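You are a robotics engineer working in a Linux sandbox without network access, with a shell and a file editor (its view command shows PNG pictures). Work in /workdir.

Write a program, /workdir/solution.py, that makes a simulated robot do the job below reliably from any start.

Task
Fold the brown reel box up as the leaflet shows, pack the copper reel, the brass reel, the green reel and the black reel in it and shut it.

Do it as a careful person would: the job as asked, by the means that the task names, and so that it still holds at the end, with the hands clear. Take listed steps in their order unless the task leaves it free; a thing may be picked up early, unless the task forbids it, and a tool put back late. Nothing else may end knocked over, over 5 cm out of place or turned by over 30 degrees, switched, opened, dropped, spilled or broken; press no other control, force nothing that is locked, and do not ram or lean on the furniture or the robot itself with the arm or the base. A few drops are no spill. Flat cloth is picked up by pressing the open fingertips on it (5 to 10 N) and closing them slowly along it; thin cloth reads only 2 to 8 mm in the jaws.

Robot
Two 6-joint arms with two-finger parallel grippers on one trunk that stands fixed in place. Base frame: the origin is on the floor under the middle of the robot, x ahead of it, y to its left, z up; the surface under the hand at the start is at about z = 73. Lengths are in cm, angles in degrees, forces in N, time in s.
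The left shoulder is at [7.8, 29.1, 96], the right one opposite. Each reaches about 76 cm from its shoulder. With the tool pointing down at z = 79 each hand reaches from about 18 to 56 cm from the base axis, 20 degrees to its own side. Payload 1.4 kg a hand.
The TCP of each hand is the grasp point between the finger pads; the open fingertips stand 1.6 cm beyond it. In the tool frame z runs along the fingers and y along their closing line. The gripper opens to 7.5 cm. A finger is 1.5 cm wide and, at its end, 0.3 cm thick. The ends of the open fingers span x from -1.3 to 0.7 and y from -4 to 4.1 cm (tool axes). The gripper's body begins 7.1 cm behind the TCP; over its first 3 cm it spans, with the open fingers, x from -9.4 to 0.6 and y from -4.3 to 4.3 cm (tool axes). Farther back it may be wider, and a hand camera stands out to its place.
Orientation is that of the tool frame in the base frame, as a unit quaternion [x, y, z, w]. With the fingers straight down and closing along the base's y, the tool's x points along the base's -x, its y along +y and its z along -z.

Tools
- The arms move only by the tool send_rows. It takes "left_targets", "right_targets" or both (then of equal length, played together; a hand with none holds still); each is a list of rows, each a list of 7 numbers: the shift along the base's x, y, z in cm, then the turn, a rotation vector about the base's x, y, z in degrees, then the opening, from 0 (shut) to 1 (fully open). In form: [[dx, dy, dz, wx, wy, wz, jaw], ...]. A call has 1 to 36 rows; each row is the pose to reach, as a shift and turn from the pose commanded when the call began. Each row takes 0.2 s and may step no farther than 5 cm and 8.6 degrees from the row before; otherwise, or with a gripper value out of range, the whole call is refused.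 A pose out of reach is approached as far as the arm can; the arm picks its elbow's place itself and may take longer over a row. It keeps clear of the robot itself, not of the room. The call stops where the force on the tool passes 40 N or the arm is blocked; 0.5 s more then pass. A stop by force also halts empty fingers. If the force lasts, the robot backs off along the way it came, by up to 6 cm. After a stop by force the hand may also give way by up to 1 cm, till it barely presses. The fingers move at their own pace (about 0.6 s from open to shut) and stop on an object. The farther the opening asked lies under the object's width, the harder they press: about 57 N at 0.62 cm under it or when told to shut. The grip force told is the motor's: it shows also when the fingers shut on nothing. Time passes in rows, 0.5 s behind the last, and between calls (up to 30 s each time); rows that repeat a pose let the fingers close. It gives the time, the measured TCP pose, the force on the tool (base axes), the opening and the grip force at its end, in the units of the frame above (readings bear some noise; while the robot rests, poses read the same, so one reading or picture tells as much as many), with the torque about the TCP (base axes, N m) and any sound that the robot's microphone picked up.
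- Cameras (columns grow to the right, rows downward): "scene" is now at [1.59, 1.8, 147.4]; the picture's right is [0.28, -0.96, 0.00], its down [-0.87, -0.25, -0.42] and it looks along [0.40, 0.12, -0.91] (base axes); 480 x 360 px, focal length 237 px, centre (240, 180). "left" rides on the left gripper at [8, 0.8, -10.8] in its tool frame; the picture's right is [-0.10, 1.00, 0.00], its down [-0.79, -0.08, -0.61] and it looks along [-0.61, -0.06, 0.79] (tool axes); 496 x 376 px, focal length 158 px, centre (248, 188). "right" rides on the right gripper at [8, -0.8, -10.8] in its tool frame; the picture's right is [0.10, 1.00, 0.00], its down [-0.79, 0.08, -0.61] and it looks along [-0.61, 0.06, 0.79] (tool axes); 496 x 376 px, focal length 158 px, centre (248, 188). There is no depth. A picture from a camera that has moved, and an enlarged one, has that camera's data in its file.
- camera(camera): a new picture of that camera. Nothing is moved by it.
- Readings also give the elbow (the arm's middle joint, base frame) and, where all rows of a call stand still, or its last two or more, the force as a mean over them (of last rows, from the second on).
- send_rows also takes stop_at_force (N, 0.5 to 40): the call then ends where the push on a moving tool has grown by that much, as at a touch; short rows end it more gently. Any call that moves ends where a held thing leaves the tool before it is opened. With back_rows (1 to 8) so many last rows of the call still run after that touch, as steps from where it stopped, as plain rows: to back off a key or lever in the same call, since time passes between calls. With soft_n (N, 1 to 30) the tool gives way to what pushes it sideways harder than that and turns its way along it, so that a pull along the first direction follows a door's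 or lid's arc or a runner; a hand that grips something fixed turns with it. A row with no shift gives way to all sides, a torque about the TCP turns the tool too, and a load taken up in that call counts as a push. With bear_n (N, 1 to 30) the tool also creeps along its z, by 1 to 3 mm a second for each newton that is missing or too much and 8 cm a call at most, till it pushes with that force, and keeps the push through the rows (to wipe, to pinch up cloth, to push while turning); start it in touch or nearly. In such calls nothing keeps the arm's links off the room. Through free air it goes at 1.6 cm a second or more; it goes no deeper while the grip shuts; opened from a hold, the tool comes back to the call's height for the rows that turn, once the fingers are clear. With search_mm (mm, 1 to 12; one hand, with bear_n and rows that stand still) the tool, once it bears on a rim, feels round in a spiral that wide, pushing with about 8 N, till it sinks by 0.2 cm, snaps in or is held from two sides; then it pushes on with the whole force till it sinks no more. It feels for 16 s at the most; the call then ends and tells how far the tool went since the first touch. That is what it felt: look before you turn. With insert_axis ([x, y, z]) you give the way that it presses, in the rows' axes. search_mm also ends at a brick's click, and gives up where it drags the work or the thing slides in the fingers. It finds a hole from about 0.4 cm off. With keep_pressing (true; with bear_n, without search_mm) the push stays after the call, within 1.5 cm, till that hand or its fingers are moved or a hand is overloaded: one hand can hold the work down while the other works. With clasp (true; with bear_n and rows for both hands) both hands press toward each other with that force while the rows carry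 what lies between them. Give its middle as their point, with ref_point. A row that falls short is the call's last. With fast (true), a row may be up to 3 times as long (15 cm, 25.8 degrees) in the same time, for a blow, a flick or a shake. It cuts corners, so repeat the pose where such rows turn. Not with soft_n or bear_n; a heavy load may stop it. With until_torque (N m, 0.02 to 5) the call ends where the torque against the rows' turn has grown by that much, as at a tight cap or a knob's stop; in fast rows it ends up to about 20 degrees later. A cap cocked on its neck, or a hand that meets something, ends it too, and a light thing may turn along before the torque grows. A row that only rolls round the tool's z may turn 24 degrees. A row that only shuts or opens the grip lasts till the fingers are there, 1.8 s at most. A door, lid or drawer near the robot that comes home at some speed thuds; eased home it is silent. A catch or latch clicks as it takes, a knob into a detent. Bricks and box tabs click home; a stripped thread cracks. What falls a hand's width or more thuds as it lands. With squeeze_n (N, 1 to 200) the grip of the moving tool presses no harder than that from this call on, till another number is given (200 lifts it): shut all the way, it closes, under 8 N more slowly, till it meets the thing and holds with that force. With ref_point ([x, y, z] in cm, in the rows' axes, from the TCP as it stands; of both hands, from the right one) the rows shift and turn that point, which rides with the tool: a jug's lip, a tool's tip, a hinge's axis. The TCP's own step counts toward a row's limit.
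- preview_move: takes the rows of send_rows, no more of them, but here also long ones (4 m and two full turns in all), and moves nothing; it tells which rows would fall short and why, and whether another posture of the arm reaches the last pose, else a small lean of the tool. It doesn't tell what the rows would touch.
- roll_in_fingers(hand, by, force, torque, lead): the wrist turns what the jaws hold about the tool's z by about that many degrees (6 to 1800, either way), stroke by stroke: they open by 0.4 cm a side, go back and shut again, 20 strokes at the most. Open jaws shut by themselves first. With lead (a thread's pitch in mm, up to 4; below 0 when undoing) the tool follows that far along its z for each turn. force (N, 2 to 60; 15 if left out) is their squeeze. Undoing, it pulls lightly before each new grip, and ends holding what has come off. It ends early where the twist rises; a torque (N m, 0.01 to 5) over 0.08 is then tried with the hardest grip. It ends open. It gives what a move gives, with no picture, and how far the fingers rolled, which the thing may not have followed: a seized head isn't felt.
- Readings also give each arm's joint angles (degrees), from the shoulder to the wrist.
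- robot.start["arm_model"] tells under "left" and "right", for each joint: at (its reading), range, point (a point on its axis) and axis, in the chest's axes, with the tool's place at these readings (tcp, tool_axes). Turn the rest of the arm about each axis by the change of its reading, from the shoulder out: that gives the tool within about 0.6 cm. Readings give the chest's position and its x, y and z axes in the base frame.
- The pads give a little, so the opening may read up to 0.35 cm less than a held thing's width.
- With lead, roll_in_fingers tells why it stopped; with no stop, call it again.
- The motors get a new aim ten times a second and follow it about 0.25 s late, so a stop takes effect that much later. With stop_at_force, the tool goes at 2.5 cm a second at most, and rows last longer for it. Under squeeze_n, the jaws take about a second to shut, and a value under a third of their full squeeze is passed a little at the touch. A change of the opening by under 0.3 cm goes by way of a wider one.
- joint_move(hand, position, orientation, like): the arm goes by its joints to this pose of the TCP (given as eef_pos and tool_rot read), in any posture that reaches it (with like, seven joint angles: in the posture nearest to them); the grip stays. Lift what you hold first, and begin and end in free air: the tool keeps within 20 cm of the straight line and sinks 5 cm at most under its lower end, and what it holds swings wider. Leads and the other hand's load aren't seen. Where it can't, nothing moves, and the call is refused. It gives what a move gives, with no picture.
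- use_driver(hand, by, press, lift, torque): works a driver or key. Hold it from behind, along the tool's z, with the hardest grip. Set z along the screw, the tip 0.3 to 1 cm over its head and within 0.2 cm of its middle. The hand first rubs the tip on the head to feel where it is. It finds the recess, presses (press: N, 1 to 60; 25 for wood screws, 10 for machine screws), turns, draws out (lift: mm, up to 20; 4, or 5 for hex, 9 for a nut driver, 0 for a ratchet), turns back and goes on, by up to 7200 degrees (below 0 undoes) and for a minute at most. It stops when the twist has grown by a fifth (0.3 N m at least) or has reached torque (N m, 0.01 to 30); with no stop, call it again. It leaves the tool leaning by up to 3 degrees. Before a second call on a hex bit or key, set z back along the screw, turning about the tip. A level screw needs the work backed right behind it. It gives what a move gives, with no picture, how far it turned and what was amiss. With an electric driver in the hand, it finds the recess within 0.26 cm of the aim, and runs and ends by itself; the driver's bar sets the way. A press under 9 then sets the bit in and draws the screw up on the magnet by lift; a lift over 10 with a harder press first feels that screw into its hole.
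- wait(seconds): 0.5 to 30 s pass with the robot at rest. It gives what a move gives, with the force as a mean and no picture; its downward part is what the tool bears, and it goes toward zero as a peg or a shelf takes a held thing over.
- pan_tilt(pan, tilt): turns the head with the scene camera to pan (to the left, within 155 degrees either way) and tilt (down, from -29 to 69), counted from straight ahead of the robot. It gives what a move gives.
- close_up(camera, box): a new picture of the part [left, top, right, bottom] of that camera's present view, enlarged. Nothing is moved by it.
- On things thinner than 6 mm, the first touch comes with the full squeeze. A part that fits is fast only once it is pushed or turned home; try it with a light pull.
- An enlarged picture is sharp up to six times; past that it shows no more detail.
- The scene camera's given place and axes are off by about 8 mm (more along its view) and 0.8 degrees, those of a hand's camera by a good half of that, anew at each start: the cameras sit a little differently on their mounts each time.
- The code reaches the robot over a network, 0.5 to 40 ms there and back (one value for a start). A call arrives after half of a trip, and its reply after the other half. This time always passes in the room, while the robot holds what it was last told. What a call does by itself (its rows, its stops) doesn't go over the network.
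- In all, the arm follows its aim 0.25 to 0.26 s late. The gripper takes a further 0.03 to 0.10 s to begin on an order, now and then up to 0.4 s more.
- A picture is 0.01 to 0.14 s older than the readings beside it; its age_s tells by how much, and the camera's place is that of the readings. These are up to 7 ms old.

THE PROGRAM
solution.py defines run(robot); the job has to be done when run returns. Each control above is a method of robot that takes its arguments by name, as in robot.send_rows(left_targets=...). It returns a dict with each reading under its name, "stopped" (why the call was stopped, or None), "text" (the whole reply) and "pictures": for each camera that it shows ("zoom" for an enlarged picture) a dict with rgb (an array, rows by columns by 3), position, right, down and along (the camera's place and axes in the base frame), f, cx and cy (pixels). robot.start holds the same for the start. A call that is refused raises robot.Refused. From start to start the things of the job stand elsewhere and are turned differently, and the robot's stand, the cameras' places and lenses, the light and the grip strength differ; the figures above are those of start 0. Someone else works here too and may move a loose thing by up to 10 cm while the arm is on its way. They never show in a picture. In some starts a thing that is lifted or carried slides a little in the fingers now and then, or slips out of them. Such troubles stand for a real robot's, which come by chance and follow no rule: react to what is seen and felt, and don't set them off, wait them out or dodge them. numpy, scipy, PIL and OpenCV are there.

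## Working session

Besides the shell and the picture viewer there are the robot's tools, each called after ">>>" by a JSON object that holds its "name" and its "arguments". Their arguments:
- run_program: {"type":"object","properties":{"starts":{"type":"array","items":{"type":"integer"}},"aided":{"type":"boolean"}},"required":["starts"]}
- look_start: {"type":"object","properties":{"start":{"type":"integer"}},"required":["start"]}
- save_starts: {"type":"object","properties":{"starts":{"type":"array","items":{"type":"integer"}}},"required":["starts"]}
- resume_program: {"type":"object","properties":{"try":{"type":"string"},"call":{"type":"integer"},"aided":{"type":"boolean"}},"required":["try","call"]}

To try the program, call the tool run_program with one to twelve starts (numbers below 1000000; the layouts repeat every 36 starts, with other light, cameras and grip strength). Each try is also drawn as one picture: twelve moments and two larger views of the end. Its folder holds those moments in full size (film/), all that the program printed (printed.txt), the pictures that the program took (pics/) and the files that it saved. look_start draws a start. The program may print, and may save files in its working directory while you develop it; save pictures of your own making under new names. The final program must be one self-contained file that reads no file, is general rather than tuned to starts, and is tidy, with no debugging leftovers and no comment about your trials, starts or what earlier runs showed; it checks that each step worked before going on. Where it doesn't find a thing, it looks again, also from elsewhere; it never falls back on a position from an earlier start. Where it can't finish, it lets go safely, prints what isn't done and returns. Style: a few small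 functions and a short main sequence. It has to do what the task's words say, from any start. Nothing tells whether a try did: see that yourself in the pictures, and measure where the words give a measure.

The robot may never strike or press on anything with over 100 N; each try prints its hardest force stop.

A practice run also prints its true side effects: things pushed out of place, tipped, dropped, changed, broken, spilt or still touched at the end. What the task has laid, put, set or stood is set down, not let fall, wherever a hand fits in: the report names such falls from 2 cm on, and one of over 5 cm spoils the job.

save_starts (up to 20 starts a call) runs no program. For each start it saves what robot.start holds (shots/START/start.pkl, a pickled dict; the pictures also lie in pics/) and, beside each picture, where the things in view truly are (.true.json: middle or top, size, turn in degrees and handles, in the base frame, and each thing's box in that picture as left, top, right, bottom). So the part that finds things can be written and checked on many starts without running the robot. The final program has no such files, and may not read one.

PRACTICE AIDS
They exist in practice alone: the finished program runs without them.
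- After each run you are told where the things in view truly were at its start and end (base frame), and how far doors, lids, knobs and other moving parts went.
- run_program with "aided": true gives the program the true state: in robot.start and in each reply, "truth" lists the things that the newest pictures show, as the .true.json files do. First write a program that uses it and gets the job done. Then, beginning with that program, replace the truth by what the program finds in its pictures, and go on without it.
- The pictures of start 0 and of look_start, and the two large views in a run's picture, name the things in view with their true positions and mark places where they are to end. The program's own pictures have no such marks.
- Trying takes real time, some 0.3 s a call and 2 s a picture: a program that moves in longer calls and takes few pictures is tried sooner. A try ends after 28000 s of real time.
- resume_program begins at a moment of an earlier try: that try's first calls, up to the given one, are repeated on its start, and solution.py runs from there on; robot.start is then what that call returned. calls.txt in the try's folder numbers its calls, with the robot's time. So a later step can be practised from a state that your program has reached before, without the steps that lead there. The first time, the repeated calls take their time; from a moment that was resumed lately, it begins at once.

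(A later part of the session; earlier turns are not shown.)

```bash
cd /workdir && ls -la . exp loc tools && cat exp/lib1.py
```

```text
.:
total 80
drwxr-xr-x  9 agent agent  4096 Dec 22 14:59 .
drwxr-xr-x 22 root  root   4096 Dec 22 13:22 ..
drwxr-xr-x  2 agent agent  4096 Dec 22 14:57 exp
drwxr-xr-x  2 agent agent  4096 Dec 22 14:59 loc
drwxr-xr-x  2 agent agent  4096 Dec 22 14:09 pics
drwxr-xr-x 27 agent agent  4096 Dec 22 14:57 runs
drwxr-xr-x 38 agent agent  4096 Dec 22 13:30 shots
-rw-r--r--  1 agent agent 13866 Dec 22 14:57 sim.py
-rw-r--r--  1 agent agent 17359 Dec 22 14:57 solution.py
drwxr-xr-x  3 agent agent  4096 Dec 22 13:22 start0
drwxr-xr-x  2 agent agent  4096 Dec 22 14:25 tools

exp:
total 60
drwxr-xr-x 2 agent agent  4096 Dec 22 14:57 .
drwxr-xr-x 9 agent agent  4096 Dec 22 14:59 ..
-rw-r--r-- 1 agent agent  1262 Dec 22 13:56 e1.py
-rw-r--r-- 1 agent agent   668 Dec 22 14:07 e2.py
-rw-r--r-- 1 agent agent   654 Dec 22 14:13 e3.py
-rw-r--r-- 1 agent agent  1074 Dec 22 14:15 e4.py
-rw-r--r-- 1 agent agent   306 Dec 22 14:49 e5.py
-rw-r--r-- 1 agent agent  1000 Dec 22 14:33 e6.py
-rw-r--r-- 1 agent agent   430 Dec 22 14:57 e7.py
-rw-r--r-- 1 agent agent  7477 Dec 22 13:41 lib0.py
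-rw-r--r-- 1 agent agent 10999 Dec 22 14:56 lib1.py
-rw-r--r-- 1 agent agent  3342 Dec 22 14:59 st.py

loc:
total 24
drwxr-xr-x 2 agent agent 4096 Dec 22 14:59 .
drwxr-xr-x 9 agent agent 4096 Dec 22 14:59 ..
-rw-r--r-- 1 agent agent  244 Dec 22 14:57 t1.py
-rw-r--r-- 1 agent agent  253 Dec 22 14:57 t2.py
-rw-r--r-- 1 agent agent  470 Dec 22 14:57 t3.py
-rw-r--r-- 1 agent agent  819 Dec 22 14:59 t4.py

tools:
total 48
drwxr-xr-x 2 agent agent 4096 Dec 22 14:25 .
drwxr-xr-x 9 agent agent 4096 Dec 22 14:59 ..
-rw-r--r-- 1 agent agent 2912 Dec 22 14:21 cal.py
-rw-r--r-- 1 agent agent 1099 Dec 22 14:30 cal2.py
-rw-r--r-- 1 agent agent  783 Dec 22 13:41 fitk.py
-rw-r--r-- 1 agent agent  875 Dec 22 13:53 forces.py
-rw-r--r-- 1 agent agent 1255 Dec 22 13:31 geom.py
-rwxr-xr-x 1 agent agent   62 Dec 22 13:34 last.sh
-rw-r--r-- 1 agent agent  622 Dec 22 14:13 mk.py
-rw-r--r-- 1 agent agent  852 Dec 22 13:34 mont.py
-rw-r--r-- 1 agent agent  733 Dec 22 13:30 overview.py
-rw-r--r-- 1 agent agent 1889 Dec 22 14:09 rect.py
import json, pickle
import numpy as np
from scipy.spatial.transform import Rotation as Rot
np.set_printoptions(precision=2,suppress=True,linewidth=200)
LOG=open('log.txt','w')
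def log(*a): print(*a,file=LOG,flush=True)
def frame(z,y):
    z=np.array(z,float);z/=np.linalg.norm(z);y=np.array(y,float);y-=z*(y@z);y/=np.linalg.norm(y)
    return np.column_stack([np.cross(y,z),y,z])
def rot(ax,deg):
    ax={'x':[1,0,0],'y':[0,1,0],'z':[0,0,1]}[ax] if isinstance(ax,str) else ax
    return Rot.from_rotvec(np.array(ax,float)*np.radians(deg)).as_matrix()
DOWN=frame([0,0,-1],[0,1,0])
def proj(p,P):
    d=np.array(P)-p['position'];return np.array([p['cx']+p['f']*(d@p['right'])/(d@p['along']),p['cy']+p['f']*(d@p['down'])/(d@p['along'])])
SH={'right side':'RS','left side':'LS','right front ear':'RF','left front ear':'LF','right back ear':'RB','left back ear':'LB','front wall':'FW','wall top':'WT','inner wall':'IW','back wall':'BW','lid':'LID','lid flap':'FL','right lid wing':'RW','left lid wing':'LW'}
class Kin:
    def __init__(s,m):
        k=[0,1,3,4,5,6];s.at=np.radians(m['at'])[k];s.lim=np.radians(m['range'])[k];s.pt=np.array(m['point'])[k]+[0,0,96];s.ax=np.array(m['axis'])[k];s.ax/=np.linalg.norm(s.ax,axis=1)[:,None]
        s.p=np.array(m['tcp'])+[0,0,96];s.R=Rot.from_matrix(np.array(m['tool_axes']).T).as_matrix()
    def fk(s,q):
        R=np.eye(3);t=np.zeros(3);A=[];P=[]
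        for a,p,Q in zip(s.ax,s.pt,Rot.from_rotvec(s.ax*(q-s.at)[:,None]).as_matrix()):
            A.append(R@a);P.append(R@p+t);t=t+R@(p-Q@p);R=R@Q
        p=R@s.p+t;A=np.array(A);s.P=np.array(P)
        return p,R@s.R,np.vstack([np.cross(A,p-s.P).T/100,A.T])
    def ik(s,p,R,q):
        q=q.copy()
        for i in range(40):
            a,b,J=s.fk(q);e=np.r_[(p-a)/100,Rot.from_matrix(R@b.T).as_rotvec()]
            if abs(e).max()<1e-5: break
            d=np.linalg.solve(J.T@J+1e-5*np.eye(6),J.T@e);q+=d*min(1,.4/abs(d).max());q[2]=max(q[2],.3)
        return q
def joints(r,h): return np.radians(r[h+'_joint angles'])[[0,1,3,4,5,6]]
MODEL={'left': {'at': [34.99, 23.11, 0.0, 85.23, 71.19, 90.48, 35.04], 'range': [[-148.0, 173.0], [-88.0, 118.0], [0.0, 0.0], [2.0, 175.0], [-88.0, 88.0], [2.0, 178.0], [-118.0, 118.0]], 'point': [[6.0, 30.0, -4.09], [7.64, 28.85, 0.0], [7.64, 28.85, 0.0], [16.13, 22.91, 24.28], [36.72, 8.49, 22.27], [40.01, 6.19, 14.9], [36.82, 8.46, 11.34]], 'axis': [[0.0, 0.0, -1.0], [0.5735, 0.8192, 0.0], [0.0, 0.0, 0.0], [0.5735, 0.8192, 0.0], [0.5735, 0.8192, 0.0], [0.8192, -0.5734, 0.0083], [-0.0116, -0.0021, 0.9999]], 'slides': [False, False, False, False, False, False, False], 'tcp': [32.57, 8.49, -1.81], 'tool_axes': [[-0.9999, -0.0009, -0.0116], [-0.0009, 1.0, 0.0021], [0.0116, 0.0021, -0.9999]]}, 'right': {'at': [26.94, 8.84, 0.0, 90.86, 80.15, 89.55, 26.96], 'range': [[-148.0, 173.0], [-88.0, 118.0], [0.0, 0.0], [2.0, 175.0], [-88.0, 88.0], [2.0, 178.0], [-118.0, 118.0]], 'point': [[6.0, -30.0, -4.09], [7.78, -29.09, 0.0], [7.78, -29.09, 0.0], [11.4, -27.25, 26.09], [33.83, -15.85, 27.87], [37.37, -14.06, 20.48], [33.84, -15.82, 16.94]], 'axis': [[0.0, 0.0, 1.0], [-0.4531, 0.8915, 0.0], [0.0, 0.0, 0.0], [-0.4531, 0.8915, 0.0], [-0.4531, 0.8915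, 0.0], [-0.8915, -0.4531, -0.0026], [-0.0013, 0.0082, -1.0]], 'slides': [False, False, False, False, False, False, False], 'tcp': [29.43, -15.71, 3.85], 'tool_axes': [[-1.0, 0.0002, 0.0013], [0.0002, 1.0, 0.0082], [-0.0013, 0.0082, -1.0]]}}
KP=np.array([80,80,80,10,10,10.]);LAG=np.radians([.45,1,.7,.5,.9,.5])*.8
DATA=[]
HAND={1:'left',-1:'right'}
def cs(a): return np.cos(np.radians(a)),np.sin(np.radians(a))
def rv(R): return Rot.from_matrix(R).as_rotvec()
def ex(v): return Rot.from_rotvec(v).as_matrix()
def ori(yaw=0,lu=0,lv=0):
    """tool down, turned by yaw, its top leaning lu toward +u and lv toward +v"""
    return ex(np.radians([-lv,lu,0]))@rot('z',yaw)@DOWN
class Key:
    def __init__(s,p,R,gap=0,fin=0,F=(0,0,0)): s.p=np.array(p,float);s.R=R;s.gap=gap;s.fin=fin;s.F=np.array(F,float)
    def off(s): return s.R@[-.15,s.fin*s.gap/2,1.6]
    def mix(a,b,t):
        f=lambda x,y:x+(y-x)*t
        return Key(f(a.p,b.p),ex(rv(b.R@a.R.T)*t)@a.R,f(a.gap,b.gap),f(a.fin,b.fin),f(a.F,b.F))
class Bot:
    def __init__(s,robot):
        s.robot=robot;s.T={};s.seen={};s.n=0;s.take(robot.start);s.K={h:Kin(MODEL[HAND[h]]) for h in HAND}
        s.cmd={h:s.pose(h) for h in HAND};s.q={h:joints(s.r,HAND[h]) for h in HAND};s.slip={h:np.zeros(6) for h in HAND};s.key={}
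        for h in HAND: s.resync(h)
        if 'STATE' in globals() and STATE: s.cmd,s.q,s.slip,k,s.o,s.B,s.n=pickle.loads(bytes.fromhex(STATE));s.key={h:Key(*k[h]) for h in k}
    def resync(s,h):
        s.cmd[h]=s.pose(h);p,R=s.real(h);s.key[h]=Key(p+R@[-.15,0,1.6],R,s.key[h].gap if h in s.key else s.r[HAND[h]+'_gripper_width']);s.q[h]=joints(s.r,HAND[h]);s.slip[h]*=0
    def take(s,r):
        if 'left_eef_pos' in r: s.r=r
        for t in r.get('truth',[]): s.T[t['name']]=t
        s.now={t['name'] for t in r.get('truth',[])}
        return r
    def call(s,name,**kw):
        r=s.take(getattr(s.robot,name)(**kw));s.n+=1;return r
    def save(s,tag=None):
        st=(dict(s.cmd),dict(s.q),dict(s.slip),{h:(k.p,k.R,k.gap,k.fin,k.F) for h,k in s.key.items()},getattr(s,'o',None),getattr(s,'B',None),s.n)
        with open('data.pkl','ab') as f: pickle.dump(dict(n=s.n,tag=tag,state=pickle.dumps(st).hex(),r={k:v for k,v in s.r.items() if k not in('pictures','truth')},T=dict(s.T)),f)
    def pose(s,h): return np.array(s.r[HAND[h]+'_eef_pos']),Rot.from_quat(s.r[HAND[h]+'_tool_rot']).as_matrix()
    def truebox(s):
        g=lambda n:np.array(s.T['brown reel box '+n]['pivot'])
        a,b,c,d=g('left side'),g('right side'),g('back wall'),g('front wall');w=(c-d)+rot('z',-90)@(a-b)
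        return (a+b+c+d)/4,np.degrees(np.arctan2(w[1],w[0]))
    def boxframe(s):
        o,a=s.truebox();s.o=np.r_[o[:2],73.];s.B=rot('z',a)
    def ang(s,k): return s.T['brown reel box '+{v:n for n,v in SH.items()}[k]]['now']
    def at(s,p,R=DOWN,gap=0,fin=0,F=(0,0,0)): return Key(s.o+s.B@np.array(p,float),s.B@R,gap,fin,s.B@np.array(F,float))
    def tip(s,h,fin=0):
        p,R=s.real(h);return s.B.T@(p+R@[-.15,fin*s.r[HAND[h]+'_gripper_width']/2,1.6]-s.o)
    def state(s,tag='',hands=()):
        o,a=s.truebox();d=s.B.T@(o-s.o-[0,0,.13]);a-=np.degrees(rv(s.B)[2]);tl=s.T['brown reel box']['tilt'];bx=f'box{d.round(1)}{a:.0f}/{tl}' if abs(d).max()>.25 or abs(a)>1 or tl>1 else ''
        t=f"#{s.n} {tag} t={s.r['time_s']:.0f} {bx} "+' '.join(f"{v}={s.T['brown reel box '+k]['now']:.0f}" for k,v in SH.items() if 'brown reel box '+k in s.now and abs(s.T['brown reel box '+k]['now']-s.seen.get(v,0))>.9)
        s.seen.update({v:s.ang(v) for k,v in SH.items() if 'brown reel box '+k in s.now and abs(s.ang(v)-s.seen.get(v,0))>.9})
        for h in hands:
            k=s.key[h];t+=f" | {HAND[h][0]} e{np.round(s.tip(h,k.fin)-s.B.T@(k.p-s.o),1)} F{np.linalg.norm(s.r[HAND[h]+'_force']):.0f} w{s.r[HAND[h]+'_gripper_width']:.2f}/{s.r[HAND[h]+'_finger_force']:.0f}"
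        log(' '.join(t.split()).replace('[ ','['))
    def err(s,h,q):
        p,R,J=s.K[h].fk(q);return np.radians(OFFS[h]+J.T@np.r_[0,0,-1,np.cross(R@[-4,0,-11],[0,0,-1])/100]*[0,1.2,1.5,4,6,0])
    def real(s,h):
        q=joints(s.r,HAND[h]);return s.K[h].fk(q+s.err(h,q))[:2]
    def aim(s,h,k):
        K=s.K[h];q=K.ik(k.p-k.off(),k.R,s.q[h]);p,_,J=K.fk(q)
        if np.linalg.norm(p-k.p+k.off())>.3 or (q<K.lim[:,0]).any() or (q>K.lim[:,1]).any(): s.bad=(HAND[h],np.degrees(q).round(),np.linalg.norm(p-k.p+k.off()).round(1))
        s.slip[h]=np.clip(s.slip[h]+(q-s.q[h])/np.radians(.4),-1,1);s.q[h]=q
        return K.fk(q-s.err(h,q)+J.T@np.r_[k.F,np.cross(k.off(),k.F)/100]/KP+LAG*s.slip[h])[:2]
    def go(s,W,step=3.,turn=6.,tag=None,**kw):
        W={h:(w if isinstance(w,list) else [w]) for h,w in W.items()};seq=[];last={h:(*s.cmd[h],s.key[h].gap) for h in W};s.bad=None
        for i in range(max(map(len,W.values()))):
            nx={h:W[h][min(i,len(W[h])-1)] for h in W}
            n=max(1,*[int(np.ceil(max(np.linalg.norm(nx[h].p-nx[h].off()-s.key[h].p+s.key[h].off())/step,np.degrees(np.linalg.norm(rv(nx[h].R@s.key[h].R.T)))/turn,np.linalg.norm(nx[h].F-s.key[h].F)/6)-1e-6)) for h in W])
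            for j in range(1,n+1):
                ks={h:s.key[h].mix(nx[h],j/n) for h in W};new={h:(*s.aim(h,ks[h]),ks[h].gap) for h in W}
                m=max(1,*[int(np.ceil(max(np.linalg.norm(new[h][0]-last[h][0])/4.8,np.degrees(np.linalg.norm(rv(new[h][1]@last[h][1].T)))/8))) for h in W])
                for t in np.arange(1,m+1)/m: seq.append({h:(last[h][0]+(new[h][0]-last[h][0])*t,ex(rv(new[h][1]@last[h][1].T)*t)@last[h][1],last[h][2]+(new[h][2]-last[h][2])*t) for h in W})
                last=new
            s.key.update(nx)
        if s.bad: log('   !! ik',*s.bad)
        for a in range(0,len(seq),36):
            part=seq[a:a+36]
            s.call('send_rows',**{HAND[h]+'_targets':[[*map(float,r[h][0]-s.cmd[h][0]),*map(float,np.degrees(rv(r[h][1]@s.cmd[h][1].T))),float(np.clip(r[h][2]/7.5,0,1))] for r in part] for h in W},**kw)
            extra=[l[:230] for l in s.r['text'].split('\n') if not l.startswith(('left_','right_','chest','head','time_s','stops so far','left joints allow','right joints allow'))]
            if extra: log('   >>',extra)
            for h in W:
                s.cmd[h]=part[-1][h][:2]
                if s.r['stopped']: s.resync(h)
                elif HAND[h]+' hand out of reach' in s.r['text']:
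                    q=joints(s.r,HAND[h]);c=s.K[h].fk(q-s.K[h].fk(q)[2].T@np.r_[s.r[HAND[h]+'_force'],s.r[HAND[h]+'_torque']]/KP)[:2];d=np.linalg.norm(c[0]-s.cmd[h][0]);log('   short',round(d,2))
                    if d>.7: s.cmd[h]=c
            s.save(tag)
            if s.r['stopped']: break
        if tag is not None: s.state(tag,tuple(W))
        return s.r
    def anchor(s,h):
        t=s.r['time_s'];p=s.pose(h)[0]
        s.call('joint_move',hand=HAND[h],position=s.cmd[h][0].tolist(),orientation=Rot.from_matrix(s.cmd[h][1]).as_quat().tolist(),like=s.r[HAND[h]+'_joint angles']);s.save()
        log(f"   anchor {s.r['time_s']-t:.1f}s",s.pose(h)[0]-p)
    def slow(s,W,tag='',**kw):
        W={h:(w if isinstance(w,list) else [w]) for h,w in W.items()}
        for i in range(max(map(len,W.values()))): s.go({h:w[min(i,len(w)-1)] for h,w in W.items()},tag=f'{tag}{i}',**kw)
    def cam(s,c='scene'):
        r=s.call('camera',camera=c);s.save()
        if c=='scene': s.pic=r['pictures'][c]
        return r['pictures'][c]
    def zoom(s,P=(0,0,2),w=45):
        P=s.o+s.B@np.array(P,float);c=proj(s.pic,P);w=w*s.pic['f']/np.linalg.norm(P-s.pic['position']);h=w*.75
        return s.call('close_up',camera='scene',box=[int(c[0]-w/2),int(c[1]-h/2),int(c[0]+w/2),int(c[1]+h/2)])['pictures']['zoom']
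    def park(s,h): return Key([30,30*h,90],DOWN,s.key[h].gap)
    def begin(s):
        s.go({h:s.park(h) for h in HAND},step=4.5)
        s.call('pan_tilt',pan=0,tilt=60);s.cam();s.boxframe()
```

```bash
cd /workdir && cat exp/st.py && cat sim.py
```

```text
OFFS={-1:np.array([.11,.07,-.79,.38,2.38,2.38]),1:np.array([-.88,-.05,-.86,1.11,-.38,-1.])}
def hold(b,h,u,v,lu=0,lv=25,F=(0,0,-22),yaw=0):
    R=ori(yaw,lu,h*lv)
    b.go({h:[b.at([u,v,8],R),b.at([u,v,2],R)]},step=4.5);b.go({h:[b.at([u,v,.3],R,F=[0,0,-3]),b.at([u,v,.3],R,F=F)]},step=1,tag='hold')
def up(b,h,z=9,gap=None):
    k=b.key[h];gap=k.gap if gap is None else gap;b.go({h:[Key(k.p,k.R,gap,k.fin),Key([*k.p[:2],73+z],k.R,gap,k.fin)]})
def dwell(b,t): b.call('wait',seconds=t);b.save()
def pinch(b,h,c,n,L,G,yaw=0,top=-24,z0=7):
    c=np.r_[c,0.];n=np.r_[n,0.];fo=np.sign(n@ori(yaw)[:,1]);R=lambda lean:ori(yaw,*(n[:2]*lean))
    M=lambda z,lean,gap,F:b.at(c+n*(L-2.95)+[0,0,z],R(lean),gap,0,[0,0,-F])
    I=lambda lean,gap,N:b.at(c+n*(L-5.9)+[0,0,.3],R(lean),gap,-fo,[0,0,-N])
    b.go({h:[M(z0,3,7.4,0),M(2,3,7.4,0)]},step=4.5,squeeze_n=15)
    b.go({h:[M(.15,3.5,7.4,3),M(.15,3.5,7.4,18),M(.15,3.5,6.9,18),M(.15,3.2,6.4,19),M(.15,2.6,6,20),M(.15,2,5.6,20),M(.15,2,5.6,20)]},step=1,tag='squeeze')
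    G({h:[I(-3,5.2,20),I(-12,4.8,20),I(top,4.3,19)]},tag='pinch',turn=4)
    b.go({h:[I(top*.6,4.3,2)]});b.go({h:[I(top*.5,7,0),b.at(c+n*(L-5.5)+[0,0,4],R(0),7.4,-fo)]},tag='off',squeeze_n=200);b.anchor(h)
def side(b,h,G):
    u=-1
    b.go({-h:b.park(-h)},step=4.5);pinch(b,h,[u,h*9.15],[0,h],5.1,G)
    b.boxframe()
    S=lambda n,z,Fn=0,Fz=0:b.at([u,h*(9.15+n),z],ori(0,-5,h*12),0,0,[0,-h*Fn,Fz])
    b.go({h:S(6.5,4)});hold(b,-h,-2.5,-3.5*h,F=[0,2*h,-22])
    A=lambda a,r=3.9,F=4:S(r*cs(a)[0]+.5*cs(a)[1],.15+r*cs(a)[1],F*cs(a)[1],F*cs(a)[0])
    G({h:[S(6.5,.25),S(5.2,.25,3),S(4.9,.6,7),S(4.2,1.8,6,2),A(60),A(90),A(115),A(132,F=5)]},step=1.2,tag='sweep')
    dwell(b,4);b.state('dwell',(h,))
    b.go({h:[A(100,F=0),S(3,5)]},tag='off')
def ear(b,h,e,G,top=140):
    def P(a,gap,z=2.8,r=3.4,lean=4):
        al=-h*(a if e>0 else 180-a);T=rot('x',-h*lean)
        return b.at([e*6.32,h*9.15,.15]+T@[r*cs(al)[0],r*cs(al)[1],z],T@ori(-h*min(abs(al),146)),gap)
    k=P(0,4,7,lean=10);b.go({h:[Key(k.p,ori(-h*75),4)]*(e<0)+[k]},turn=7.5);b.go({h:[P(0,4,lean=10),P(5-5*e,2,lean=8)]+[P(15-15*e,0,lean=6)]*2},tag='grip')
    G({h:[P(a,0) for a in np.linspace(45,top,5)]},tag='ear',turn=7.5);dwell(b,2)
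    b.go({h:[P(top,1.6),P(top-10,1.6),P(top-35,2.5,4),P(top-50,3,7)]},tag='off',turn=7.5)
FP=dict(hold=0,Ff=7,F0=2,u0=-6.2,Fd=7,r=3.7,lv=-15)
def front(b,G,lift=True):
    h=-1;P=FP
    b.go({1:b.park(1)},step=4.5);b.boxframe()
    if lift: pinch(b,h,[-12.45,-2],[-1,0],4.85,G,yaw=90,top=-32,z0=9);b.boxframe()
    S=lambda u,z,Fu=0,Fz=0,gap=0,lu=-10:b.at([u,-1.5,z],ori(90,lu,P['lv']*min(1,z/3) if u<-10 else P['lv']),gap,-1,[Fu,0,Fz])
    b.go({h:S(-18.8,4)})
    if P['hold']: hold(b,1,3,3,lu=0,lv=32,F=[-2,0,-20],yaw=-90)
    else: hold(b,1,11,3,lu=-5,lv=30,F=[-2,0,-20])
    A=lambda a,r=9.3,F=2.5:S(-6.67-r*cs(a)[0],.15+r*cs(a)[1],F*cs(a)[1],F*cs(a)[0])
    C=lambda a,gap,r=P['r']:S(P['u0']+r*cs(a)[1],5.4+r*cs(a)[0],P['Ff']*max(cs(a)[0],0)+P['F0']*(a<120),-P['Fd']*cs(a)[1],gap)
    G({h:[S(-18.8,.3),S(-17.3,.3,2),S(-17,1,4),S(-16.2,3.2,4,1),A(45),A(65),A(82),C(20,2),C(50,5),C(80,7),C(110,7),C(135,6),C(155,4.5)]},step=1.5,tag='sweep')
    G({h:[S(-5.3,1.6,0,0,2.5,0),S(-5.85,1.6,0,0,1,0),S(-6.3,1.6,0,0,0,0),S(-6.3,1.6,0,0,0,0)]},tag='click')
    b.go({h:[S(-4.5,1.6,0,0,3.5,0),S(-4.5,8,0,0,3.5,0)]},tag='off');b.anchor(h)
"""Own stand-in model of robot + blank, for designing strokes."""
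import mujoco,numpy as np,cv2,pickle,re
from scipy.spatial import ConvexHull
from scipy.spatial.transform import Rotation as Rot
src=open('/workdir/exp/lib1.py').read();G={'np':np,'Rot':Rot}
exec(src[src.index('SH='):src.index('KP=')],G);Kin,MODEL,SH=G['Kin'],G['MODEL'],G['SH']
def rect(a,b,v,w=None): w=w or v;return [(a,-v),(a,v),(b,w),(b,-w)]
mir=lambda P,su=1,sv=1:[(u*su,v*sv) for u,v in P]
EAR=[(6.32,9.5),(6.32,14),(10.3,14),(12.25,12.97),(12.25,9.5)]
WING=[(12.45,8.7),(12.65,9.6),(13.15,10.3),(13.95,11.05),(15.5,12.1),(17.3,12.97),(21.8,12.97),(23.5,8.7)]
PAN={'B':(None,(0,0),None,rect(-6.67,6.64,9.15),0),'FW':('B',(-6.67,0),(0,1),rect(-6.67,-11.78,9.2),18.3),'WT':('FW',(-11.78,0),(0,1),rect(-11.78,-12.45,8.8),17.6),'IW':('WT',(-12.45,0),(0,1),rect(-12.45,-17.3,8.8,8.5),17.6),
 'BW':('B',(6.64,0),(0,-1),rect(6.64,11.76,9.15),18.3),'LID':('BW',(11.76,0),(0,-1),rect(11.76,24.05,8.7),17.4),'FL':('LID',(24.05,0),(0,-1),rect(24.05,28.45,8.2,7),16.4)}
for s,c in((1,'L'),(-1,'R')):
    PAN[c+'S']=('B',(0,9.15*s),(s,0),mir([(-6.32,9.15),(6.32,9.15),(6.32,14.25),(-6.32,14.25)],1,s),12.6)
    PAN[c+'F']=(c+'S',(-6.32,11.7*s),(0,1),mir(EAR,-1,s),4.5);PAN[c+'B']=(c+'S',(6.32,11.7*s),(0,-1),mir(EAR,1,s),4.5)
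    PAN[c+'W']=('LID',(18,8.7*s),(s,0),mir(WING,1,s),11)
f=lambda v:' '.join(f'{x:.5f}' for x in np.ravel(v));m_=lambda v:f(np.array(v,float)/100)
KP=np.array([80,80,80,10,10,10.]);REELS=['copper','green','brass','black']
def build(rng,mu_card,var):
    meshes=[]
    def mesh(n,V,extra): meshes.append(f'<mesh name="{n}" vertex="{m_(V)}"/>');return f'<geom name="{n}" type="mesh" mesh="{n}" {extra}/>'
    def panel(n):
        par,c,ax,P,L=PAN[n];c0=PAN[par][1] if par else (0,0)
        j=f'<joint name="{n}" axis="{ax[0]} {ax[1]} 0" armature="1e-4" damping="{4e-4*L}" frictionloss="{3e-4*L}"/>' if par else '<freejoint name="B"/>'
        return f'<body name="{n}" gravcomp=".9" pos="{m_([c[0]-c0[0],c[1]-c0[1],0])}">{j}'+mesh(n,[(u-c[0],v-c[1],z) for u,v in P for z in(-.145,.145)],f'density="1500" friction="{mu_card}"')+''.join(panel(k) for k in PAN if PAN[k][0]==n)+'</body>'
    def arm(h):
        K=Kin(MODEL[h]);x='';last=np.zeros(3);a=h[0];lag=.8*np.radians([.45,1,.7,.5,.9,.5])*np.exp(rng.normal(0,.25*var,6));T=lambda V:np.array(V,float)@K.R.T+K.p-K.pt[5]
        col=f'contype="{2 if a=="l" else 4}" conaffinity="{5 if a=="l" else 3}"';hard=col+' friction=".7"';q=f(Rot.from_matrix(K.R).as_quat()[[3,0,1,2]])
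        for i in range(6):
            x+=f'<body name="{a}{i}" gravcomp="1" pos="{m_(K.pt[i]-last)}"><inertial pos="0 0 0" mass="{[.3,1,1,.6,.4,.6][i]}" diaginertia=".001 .001 .001"/><joint name="{a}{i}" axis="{f(K.ax[i])}" armature="{[.05,.05,.05,.005,.005,.005][i]}" damping="{[6,6,6,.8,.8,.8][i]}" frictionloss="{KP[i]*lag[i]}"/>';last=K.pt[i]
            if i in(1,2): x+=f'<geom name="{a}_link{i}" type="capsule" size=".033" fromto="0 0 0 {m_(K.pt[i+1]-last)}" {hard}/>'
            if i==3: x+=f'<geom name="{a}_m5" type="cylinder" size=".032" fromto="{m_(K.pt[4]-last-K.ax[4])} {m_(K.pt[4]-last+4.5*K.ax[4])}" {hard}/>'
        x+=f'<geom name="{a}_body" type="box" size=".05 .044 .01" pos="{m_(T([-4.4,0,-8]))}" quat="{q}" {hard}/><geom name="{a}_motor" type="cylinder" size=".031" fromto="{m_(T([[-4.4,0,-9],[-4.4,0,-20]]))}" {hard}/>'
        x+=f'<geom name="{a}_cam" type="sphere" size=".014" pos="{m_(T([8.5,0,-11.3]))}" {hard}/><geom name="{a}_stalk" type="capsule" size=".004" fromto="{m_(T([[8,0,-11],[-2,0,-11]]))}" {hard}/>'
        for s,n in((1,'p'),(-1,'n')):
            sec=lambda z,x0,t,t0=None:[(.6,0,z),(.6,s*t,z),(x0,0,z),(x0,s*(t0 or t),z)]
            x+=f'<body name="{a}{n}" gravcomp="1"><inertial pos="0 0 0" mass=".05" diaginertia="1e-4 1e-4 1e-4"/><joint name="{a}{n}" type="slide" axis="{f(K.R[:,1]*s)}" range="0 .0375" armature=".5" damping="60" solreflimit=".004 1"/>'
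            x+=''.join(f'<geom name="{a}_tip{n}.{i}" type="sphere" size=".0015" pos="{m_(T([u,s*.09,z]))}" contype="8" conaffinity="1" friction="1" priority="1" solref=".004 1" solimp=".99 .999 .001"/>' for i,(u,z) in enumerate([(.4,1.05),(-1,1.05),(.4,.1),(-1.5,.1)]))
            x+=mesh(f'{a}_tip{n}',T(sec(1.6,-.9,.25)+sec(-1,-3.6,.8)),col+' friction="1"')+mesh(f'{a}_fin{n}',T(sec(-1,-3.6,.8)+sec(-5.5,-8.6,2.8,1.5)+sec(-7,-9.4,2.8,1.5)),col+' friction="1"')+'</body>'
        return x+'</body>'*6
    body=panel('B')+arm('left')+arm('right')+''.join(f'<body name="{n}"><freejoint name="{n}"/><geom name="{n}" type="cylinder" size=".024 .01" mass=".05" friction=".5"/></body>' for n in REELS)
    return mujoco.MjModel.from_xml_string(f'''<mujoco><compiler angle="radian"/><option timestep=".002" integrator="implicitfast" cone="elliptic" impratio="20" iterations="60"><flag multiccd="enable"/></option>
<default><geom solref=".006 1" solimp=".97 .995 .001"/></default><asset>{''.join(meshes)}</asset><worldbody><geom name="table" type="plane" size="1 1 .1" pos="0 0 .73" friction=".5"/>{body}</worldbody>
<equality><joint joint1="lp" joint2="ln" solref=".004 1"/><joint joint1="rp" joint2="rn" solref=".004 1"/></equality><actuator>{''.join(f'<position joint="{a}{i}" kp="{KP[i]}"/>' for a in 'lr' for i in range(6))}{''.join(f'<position joint="{a}p" kp="36000" forcerange="-114 114"/>' for a in 'lr')}</actuator></mujoco>''')
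class Sim:
    class Refused(Exception): pass
    def __init__(s,box=(36,0,0),seed=0,var=0,rest={},mu_card=.45,reels=None):
        rng=s.rng=np.random.default_rng(seed);m=s.m=build(rng,mu_card,var);d=s.d=mujoco.MjData(m);s.d2=mujoco.MjData(m);s.K={h:Kin(MODEL[h]) for h in MODEL}
        s.names=[k for k in PAN if k!='B'];s.ja=np.array([m.joint(k).qposadr[0] for k in s.names]);s.ji=np.array([m.joint(k).id for k in s.names])
        s.My=np.array([PAN[k][4] for k in s.names])*.0145*np.exp(rng.normal(0,.1*var));s.rest=np.array([rest.get(k,0.) for k in s.names],float);s.top=s.rest.copy();s.locked=False
        d.joint('B').qpos=[box[0]/100,box[1]/100,.73146,np.cos(np.radians(box[2])/2),0,0,np.sin(np.radians(box[2])/2)];d.qpos[s.ja]=np.radians(s.rest)
        if rest.get('IW',0)>80:
            s.locked=True
            for k in('LS','RS','LF','RF'): d.joint(k).qpos=np.pi/2
        for n,p in zip(REELS,reels or [(30,-45),(45,-45),(30,45),(45,45)]): d.joint(n).qpos=[p[0]/100,p[1]/100,.743,1,0,0,0]
        s.qa={h:m.joint(h[0]+'0').qposadr[0]+np.arange(6) for h in MODEL};s.off={h:np.radians(rng.normal(0,var,6)*[.15,.15,.2,.3,.35,.5]) for h in MODEL};s.q={};s.jaw={h:1. for h in MODEL}
        for h,y in(('left',30),('right',-30)):
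            K=s.K[h];s.q[h]=K.ik(np.array([30,y,90.]),np.diag([-1.,1,-1]),K.at);d.qpos[s.qa[h]]=s.q[h]-K.at+s.off[h];d.joint(h[0]+'p').qpos=d.joint(h[0]+'n').qpos=.0375
        s.gn=[m.geom(i).name.split('.')[0] for i in range(m.ngeom)];s.touch={};s.film=[];s.gap=(99,);s.peak=0;s.step(.3);s.start=s.read()
    def meas(s,h): return s.d.qpos[s.qa[h]]+s.K[h].at-s.off[h]
    def wrench(s,h): q=s.meas(h);return -np.linalg.lstsq(s.K[h].fk(q)[2].T,KP*(s.q[h]-q),rcond=1e-3)[0]
    def step(s,T,to={},jaw={}):
        m,d=s.m,s.d;n=max(1,round(T/.02));q0=dict(s.q);j0=dict(s.jaw);w=np.zeros(6)
        for i in range(1,n+1):
            for k,h in enumerate(MODEL):
                if h in to: s.q[h]=q0[h]+(to[h]-q0[h])*i/n
                if h in jaw: s.jaw[h]=jaw[h]
                d.ctrl[6*k:6*k+6]=s.q[h]-s.K[h].at+s.off[h];d.ctrl[12+k]+=np.clip(s.jaw[h]*.0375-.003*(s.jaw[h]==0)-d.ctrl[12+k],-.00125,.00125) if d.time else .0375
            th=np.degrees(d.qpos[s.ja]);s.rest=np.maximum(s.rest,np.minimum(.57*th-7,th-12));s.rest+=np.maximum(0,.667*th-8-s.rest)*.02/5;s.top=np.maximum(s.top,s.rest)
            s.rest=np.minimum(s.rest,s.top+.65*(th-s.top+10))
            k=s.My/np.radians(12+.65*s.top);r=s.rest.copy()
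            tab=d.body('B').xmat.reshape(3,3).T@(d.body('IW').xpos+d.body('IW').xmat.reshape(3,3)@[-.0515,0,0]-d.body('B').xpos)*100
            if tab[0]<-5.7 and abs(tab[2])<.3 and th[0]>80 and not s.locked: s.locked=True;s.touch['CLICK']=1
            if s.locked: k[:3]=20;r[:3]=90
            m.jnt_stiffness[s.ji]=k;m.qpos_spring[s.ja]=np.radians(r);mujoco.mj_step(m,d,10)
            if i%3==0:
                now={}
                for c,(a,b) in enumerate(d.contact.geom):
                    a,b=sorted((s.gn[a],s.gn[b]))
                    if 'table' in(a,b) and '_' not in a+b: continue
                    mujoco.mj_contactForce(m,d,c,w);now[a+':'+b]=now.get(a+':'+b,0)+w[0]
                for a,v in now.items(): s.touch[a]=max(s.touch.get(a,0),v)
    def angles(s): return dict(zip(s.names,np.degrees(s.d.qpos[s.ja])))
    def read(s,stopped=None,text=''):
        d=s.d;r={'stopped':stopped,'text':stopped or text or 'time_s','time_s':d.time,'pictures':{}}
        for k,h in enumerate(MODEL):
            q=s.meas(h);p,R,_=s.K[h].fk(q);w=s.wrench(h)
            r.update({h+'_eef_pos':p,h+'_tool_rot':Rot.from_matrix(R).as_quat(),h+'_force':w[:3],h+'_torque':w[3:],h+'_gripper_width':d.joint(h[0]+'p').qpos[0]*200,h+'_finger_force':max(0,-d.actuator_force[12+k]/2),h+'_joint angles':np.insert(np.degrees(q),2,0)})
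        A=s.angles();r['truth']=[{'name':'brown reel box','tilt':round(np.degrees(np.arccos(min(1,d.body('B').xmat[8]))))}]+[{'name':'brown reel box '+n,'now':A[k],'pivot':d.body(k).xpos*100} for n,k in SH.items()]+[{'name':n+' reel','centre':list(d.body(n).xpos*100)} for n in REELS]
        return r
    def guard(s):
        s.d2.qpos[:]=s.d.qpos
        for h in MODEL: s.d2.qpos[s.qa[h]]=s.q[h]-s.K[h].at
        mujoco.mj_kinematics(s.m,s.d2);L,R=[[i for i,n in enumerate(s.gn) if n.startswith(a)] for a in('l_','r_')];X=s.d2.geom_xpos;rb=s.m.geom_rbound
        s.gap=min([s.gap]+[(100*mujoco.mj_geomDistance(s.m,s.d2,a,b,.05,None),s.gn[a],s.gn[b]) for a in L for b in R if np.linalg.norm(X[a]-X[b])<rb[a]+rb[b]+.03])
    def send_rows(s,left_targets=None,right_targets=None,squeeze_n=None,**kw):
        W={h:t for h,t in(('left',left_targets),('right',right_targets)) if t};c={h:s.K[h].fk(s.q[h])[:2] for h in W};stopped=None
        for k,h in enumerate(MODEL):
            if h in W and squeeze_n: s.m.actuator_forcerange[12+k,0]=-2*min(57,squeeze_n)
        for rows in zip(*W.values()):
            s.step(.2,{h:np.clip(s.K[h].ik(c[h][0]+r[:3],Rot.from_rotvec(r[3:6],degrees=True).as_matrix()@c[h][1],s.q[h]),*s.K[h].lim.T) for h,r in zip(W,rows)},{h:r[6] for h,r in zip(W,rows)});s.guard()
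            F=max(np.linalg.norm(s.wrench(h)[:3]) for h in W);s.peak=max(s.peak,F)
            if F>45:
                stopped='stopped: the force passed its limit'
                for h in W: s.q[h]=s.meas(h)
                break
        s.step(.4);return s.read(stopped)
    def joint_move(s,hand,position,orientation,like=None):
        s.step(.3,{hand:s.K[hand].ik(np.array(position),Rot.from_quat(orientation).as_matrix(),s.q[hand])});return s.read()
    def wait(s,seconds): s.step(seconds);return s.read()
    def pan_tilt(s,**k): return s.read()
    def camera(s,camera): return dict(s.read(),pictures={camera:None})
    def note(s,tag):
        s.film.append((tag,s.d.qpos.copy()));t=' '.join(f'{k}={v:.0f}' for k,v in s.touch.items() if v>.5)+(f' GAP{s.gap[0]:.1f},{s.gap[1]},{s.gap[2]}' if s.gap[0]<2 else '');s.touch={};s.gap=(99,);return t
    def draw(s,qpos,az,el,W=400,span=36,at=(2,0,5)):
        m,d=s.m,s.d2;d.qpos[:]=qpos;mujoco.mj_kinematics(m,d);H=W*3//4;im=np.full((H,W,3),235,'u1');Z=np.full((H,W),-1e9)
        e=Rot.from_euler('ZY',[az,-el],degrees=True).as_matrix();V=np.array([e[:,1],-e[:,2],e[:,0]]);c=np.r_[d.body('B').xpos[:2]*100,73]+at;a=np.arange(12)*np.pi/6;ring=np.c_[np.cos(a),np.sin(a),0*a]
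        for i,n in enumerate(s.gn):
            t,z=m.geom_type[i],m.geom_size[i]
            if t==0 or "link" in n or (t==2 and z[0]<.002): continue
            if t==7: k=m.geom_dataid[i];P=m.mesh_vert[m.mesh_vertadr[k]:][:m.mesh_vertnum[k]]
            elif t==6: P=np.array([(x,y,w) for x in(-1,1) for y in(-1,1) for w in(-1,1)])*z
            else: P=np.r_[ring*z[0]+[0,0,z[1] or z[0]],ring*z[0]-[0,0,z[1] or z[0]]]
            Q=((P@d.geom_xmat[i].reshape(3,3).T+d.geom_xpos[i])*100-c)@V.T*W/span+[W/2,H/2,0];hl=ConvexHull(Q)
            col=np.array((200,120,90) if n[:2]=='l_' else (110,110,110) if n[:2]=='r_' else (60,200,60) if n in REELS else (90,140,250) if n in('LF','RF','LB','RB','LW','RW') else (80,220,230) if n in('IW','FL') else (130,190,225))
            for tri,eq in zip(hl.simplices,hl.equations):
                if eq[2]<.02: continue
                mk=np.zeros((H,W),'u1');cv2.fillConvexPoly(mk,np.round(Q[tri,:2]*8).astype('i4'),1,8,3);y,x=np.nonzero(mk);z=np.minimum(-(eq[0]*x+eq[1]*y+eq[3])/eq[2],Q[tri,2].max());k=z>Z[y,x]
                Z[y[k],x[k]]=z[k];im[y[k],x[k]]=col*(.6+.4*eq[:3]@[.35,-.65,.67])
        im[(abs(cv2.Laplacian(np.maximum(Z,-500),-1))>3)]//=2;return im
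    def sheet(s,pat='',views=((-150,30),),cols=4,W=400,**k):
        ims=[]
        for tag,q in s.film:
            if re.search(pat,tag):
                for v in views: ims.append(s.draw(q,*v,W=W,**k));cv2.putText(ims[-1],tag,(3,14),0,.5,(0,0,200),1)
        while len(ims)%cols: ims.append(ims[0]*0)
        cv2.imwrite('/workdir/pics/m.png',np.vstack([np.hstack(ims[i:i+cols]) for i in range(0,len(ims),cols)]))
def program(*files,quiet=False):
    """the experiment library, wired to the stand-in"""
    g={};exec(src.replace("LOG=open('log.txt','w')","LOG=open('/dev/null','w') if QUIET else None").replace('QUIET',str(quiet)).replace("log(' '.join(t.split()).replace('[ ','['))","log(' '.join(t.split()).replace('[ ','['),'|',s.robot.note(f'{s.n} {tag}'))")+''.join(open(f'/workdir/exp/{e}.py').read() for e in files),g)
    g['Bot'].err=lambda s,h,q:0*q;g['Bot'].zoom=lambda *a,**k:None;g['Bot'].save=lambda *a:None;g['Bot'].anchor=lambda *a:None
    return g
```

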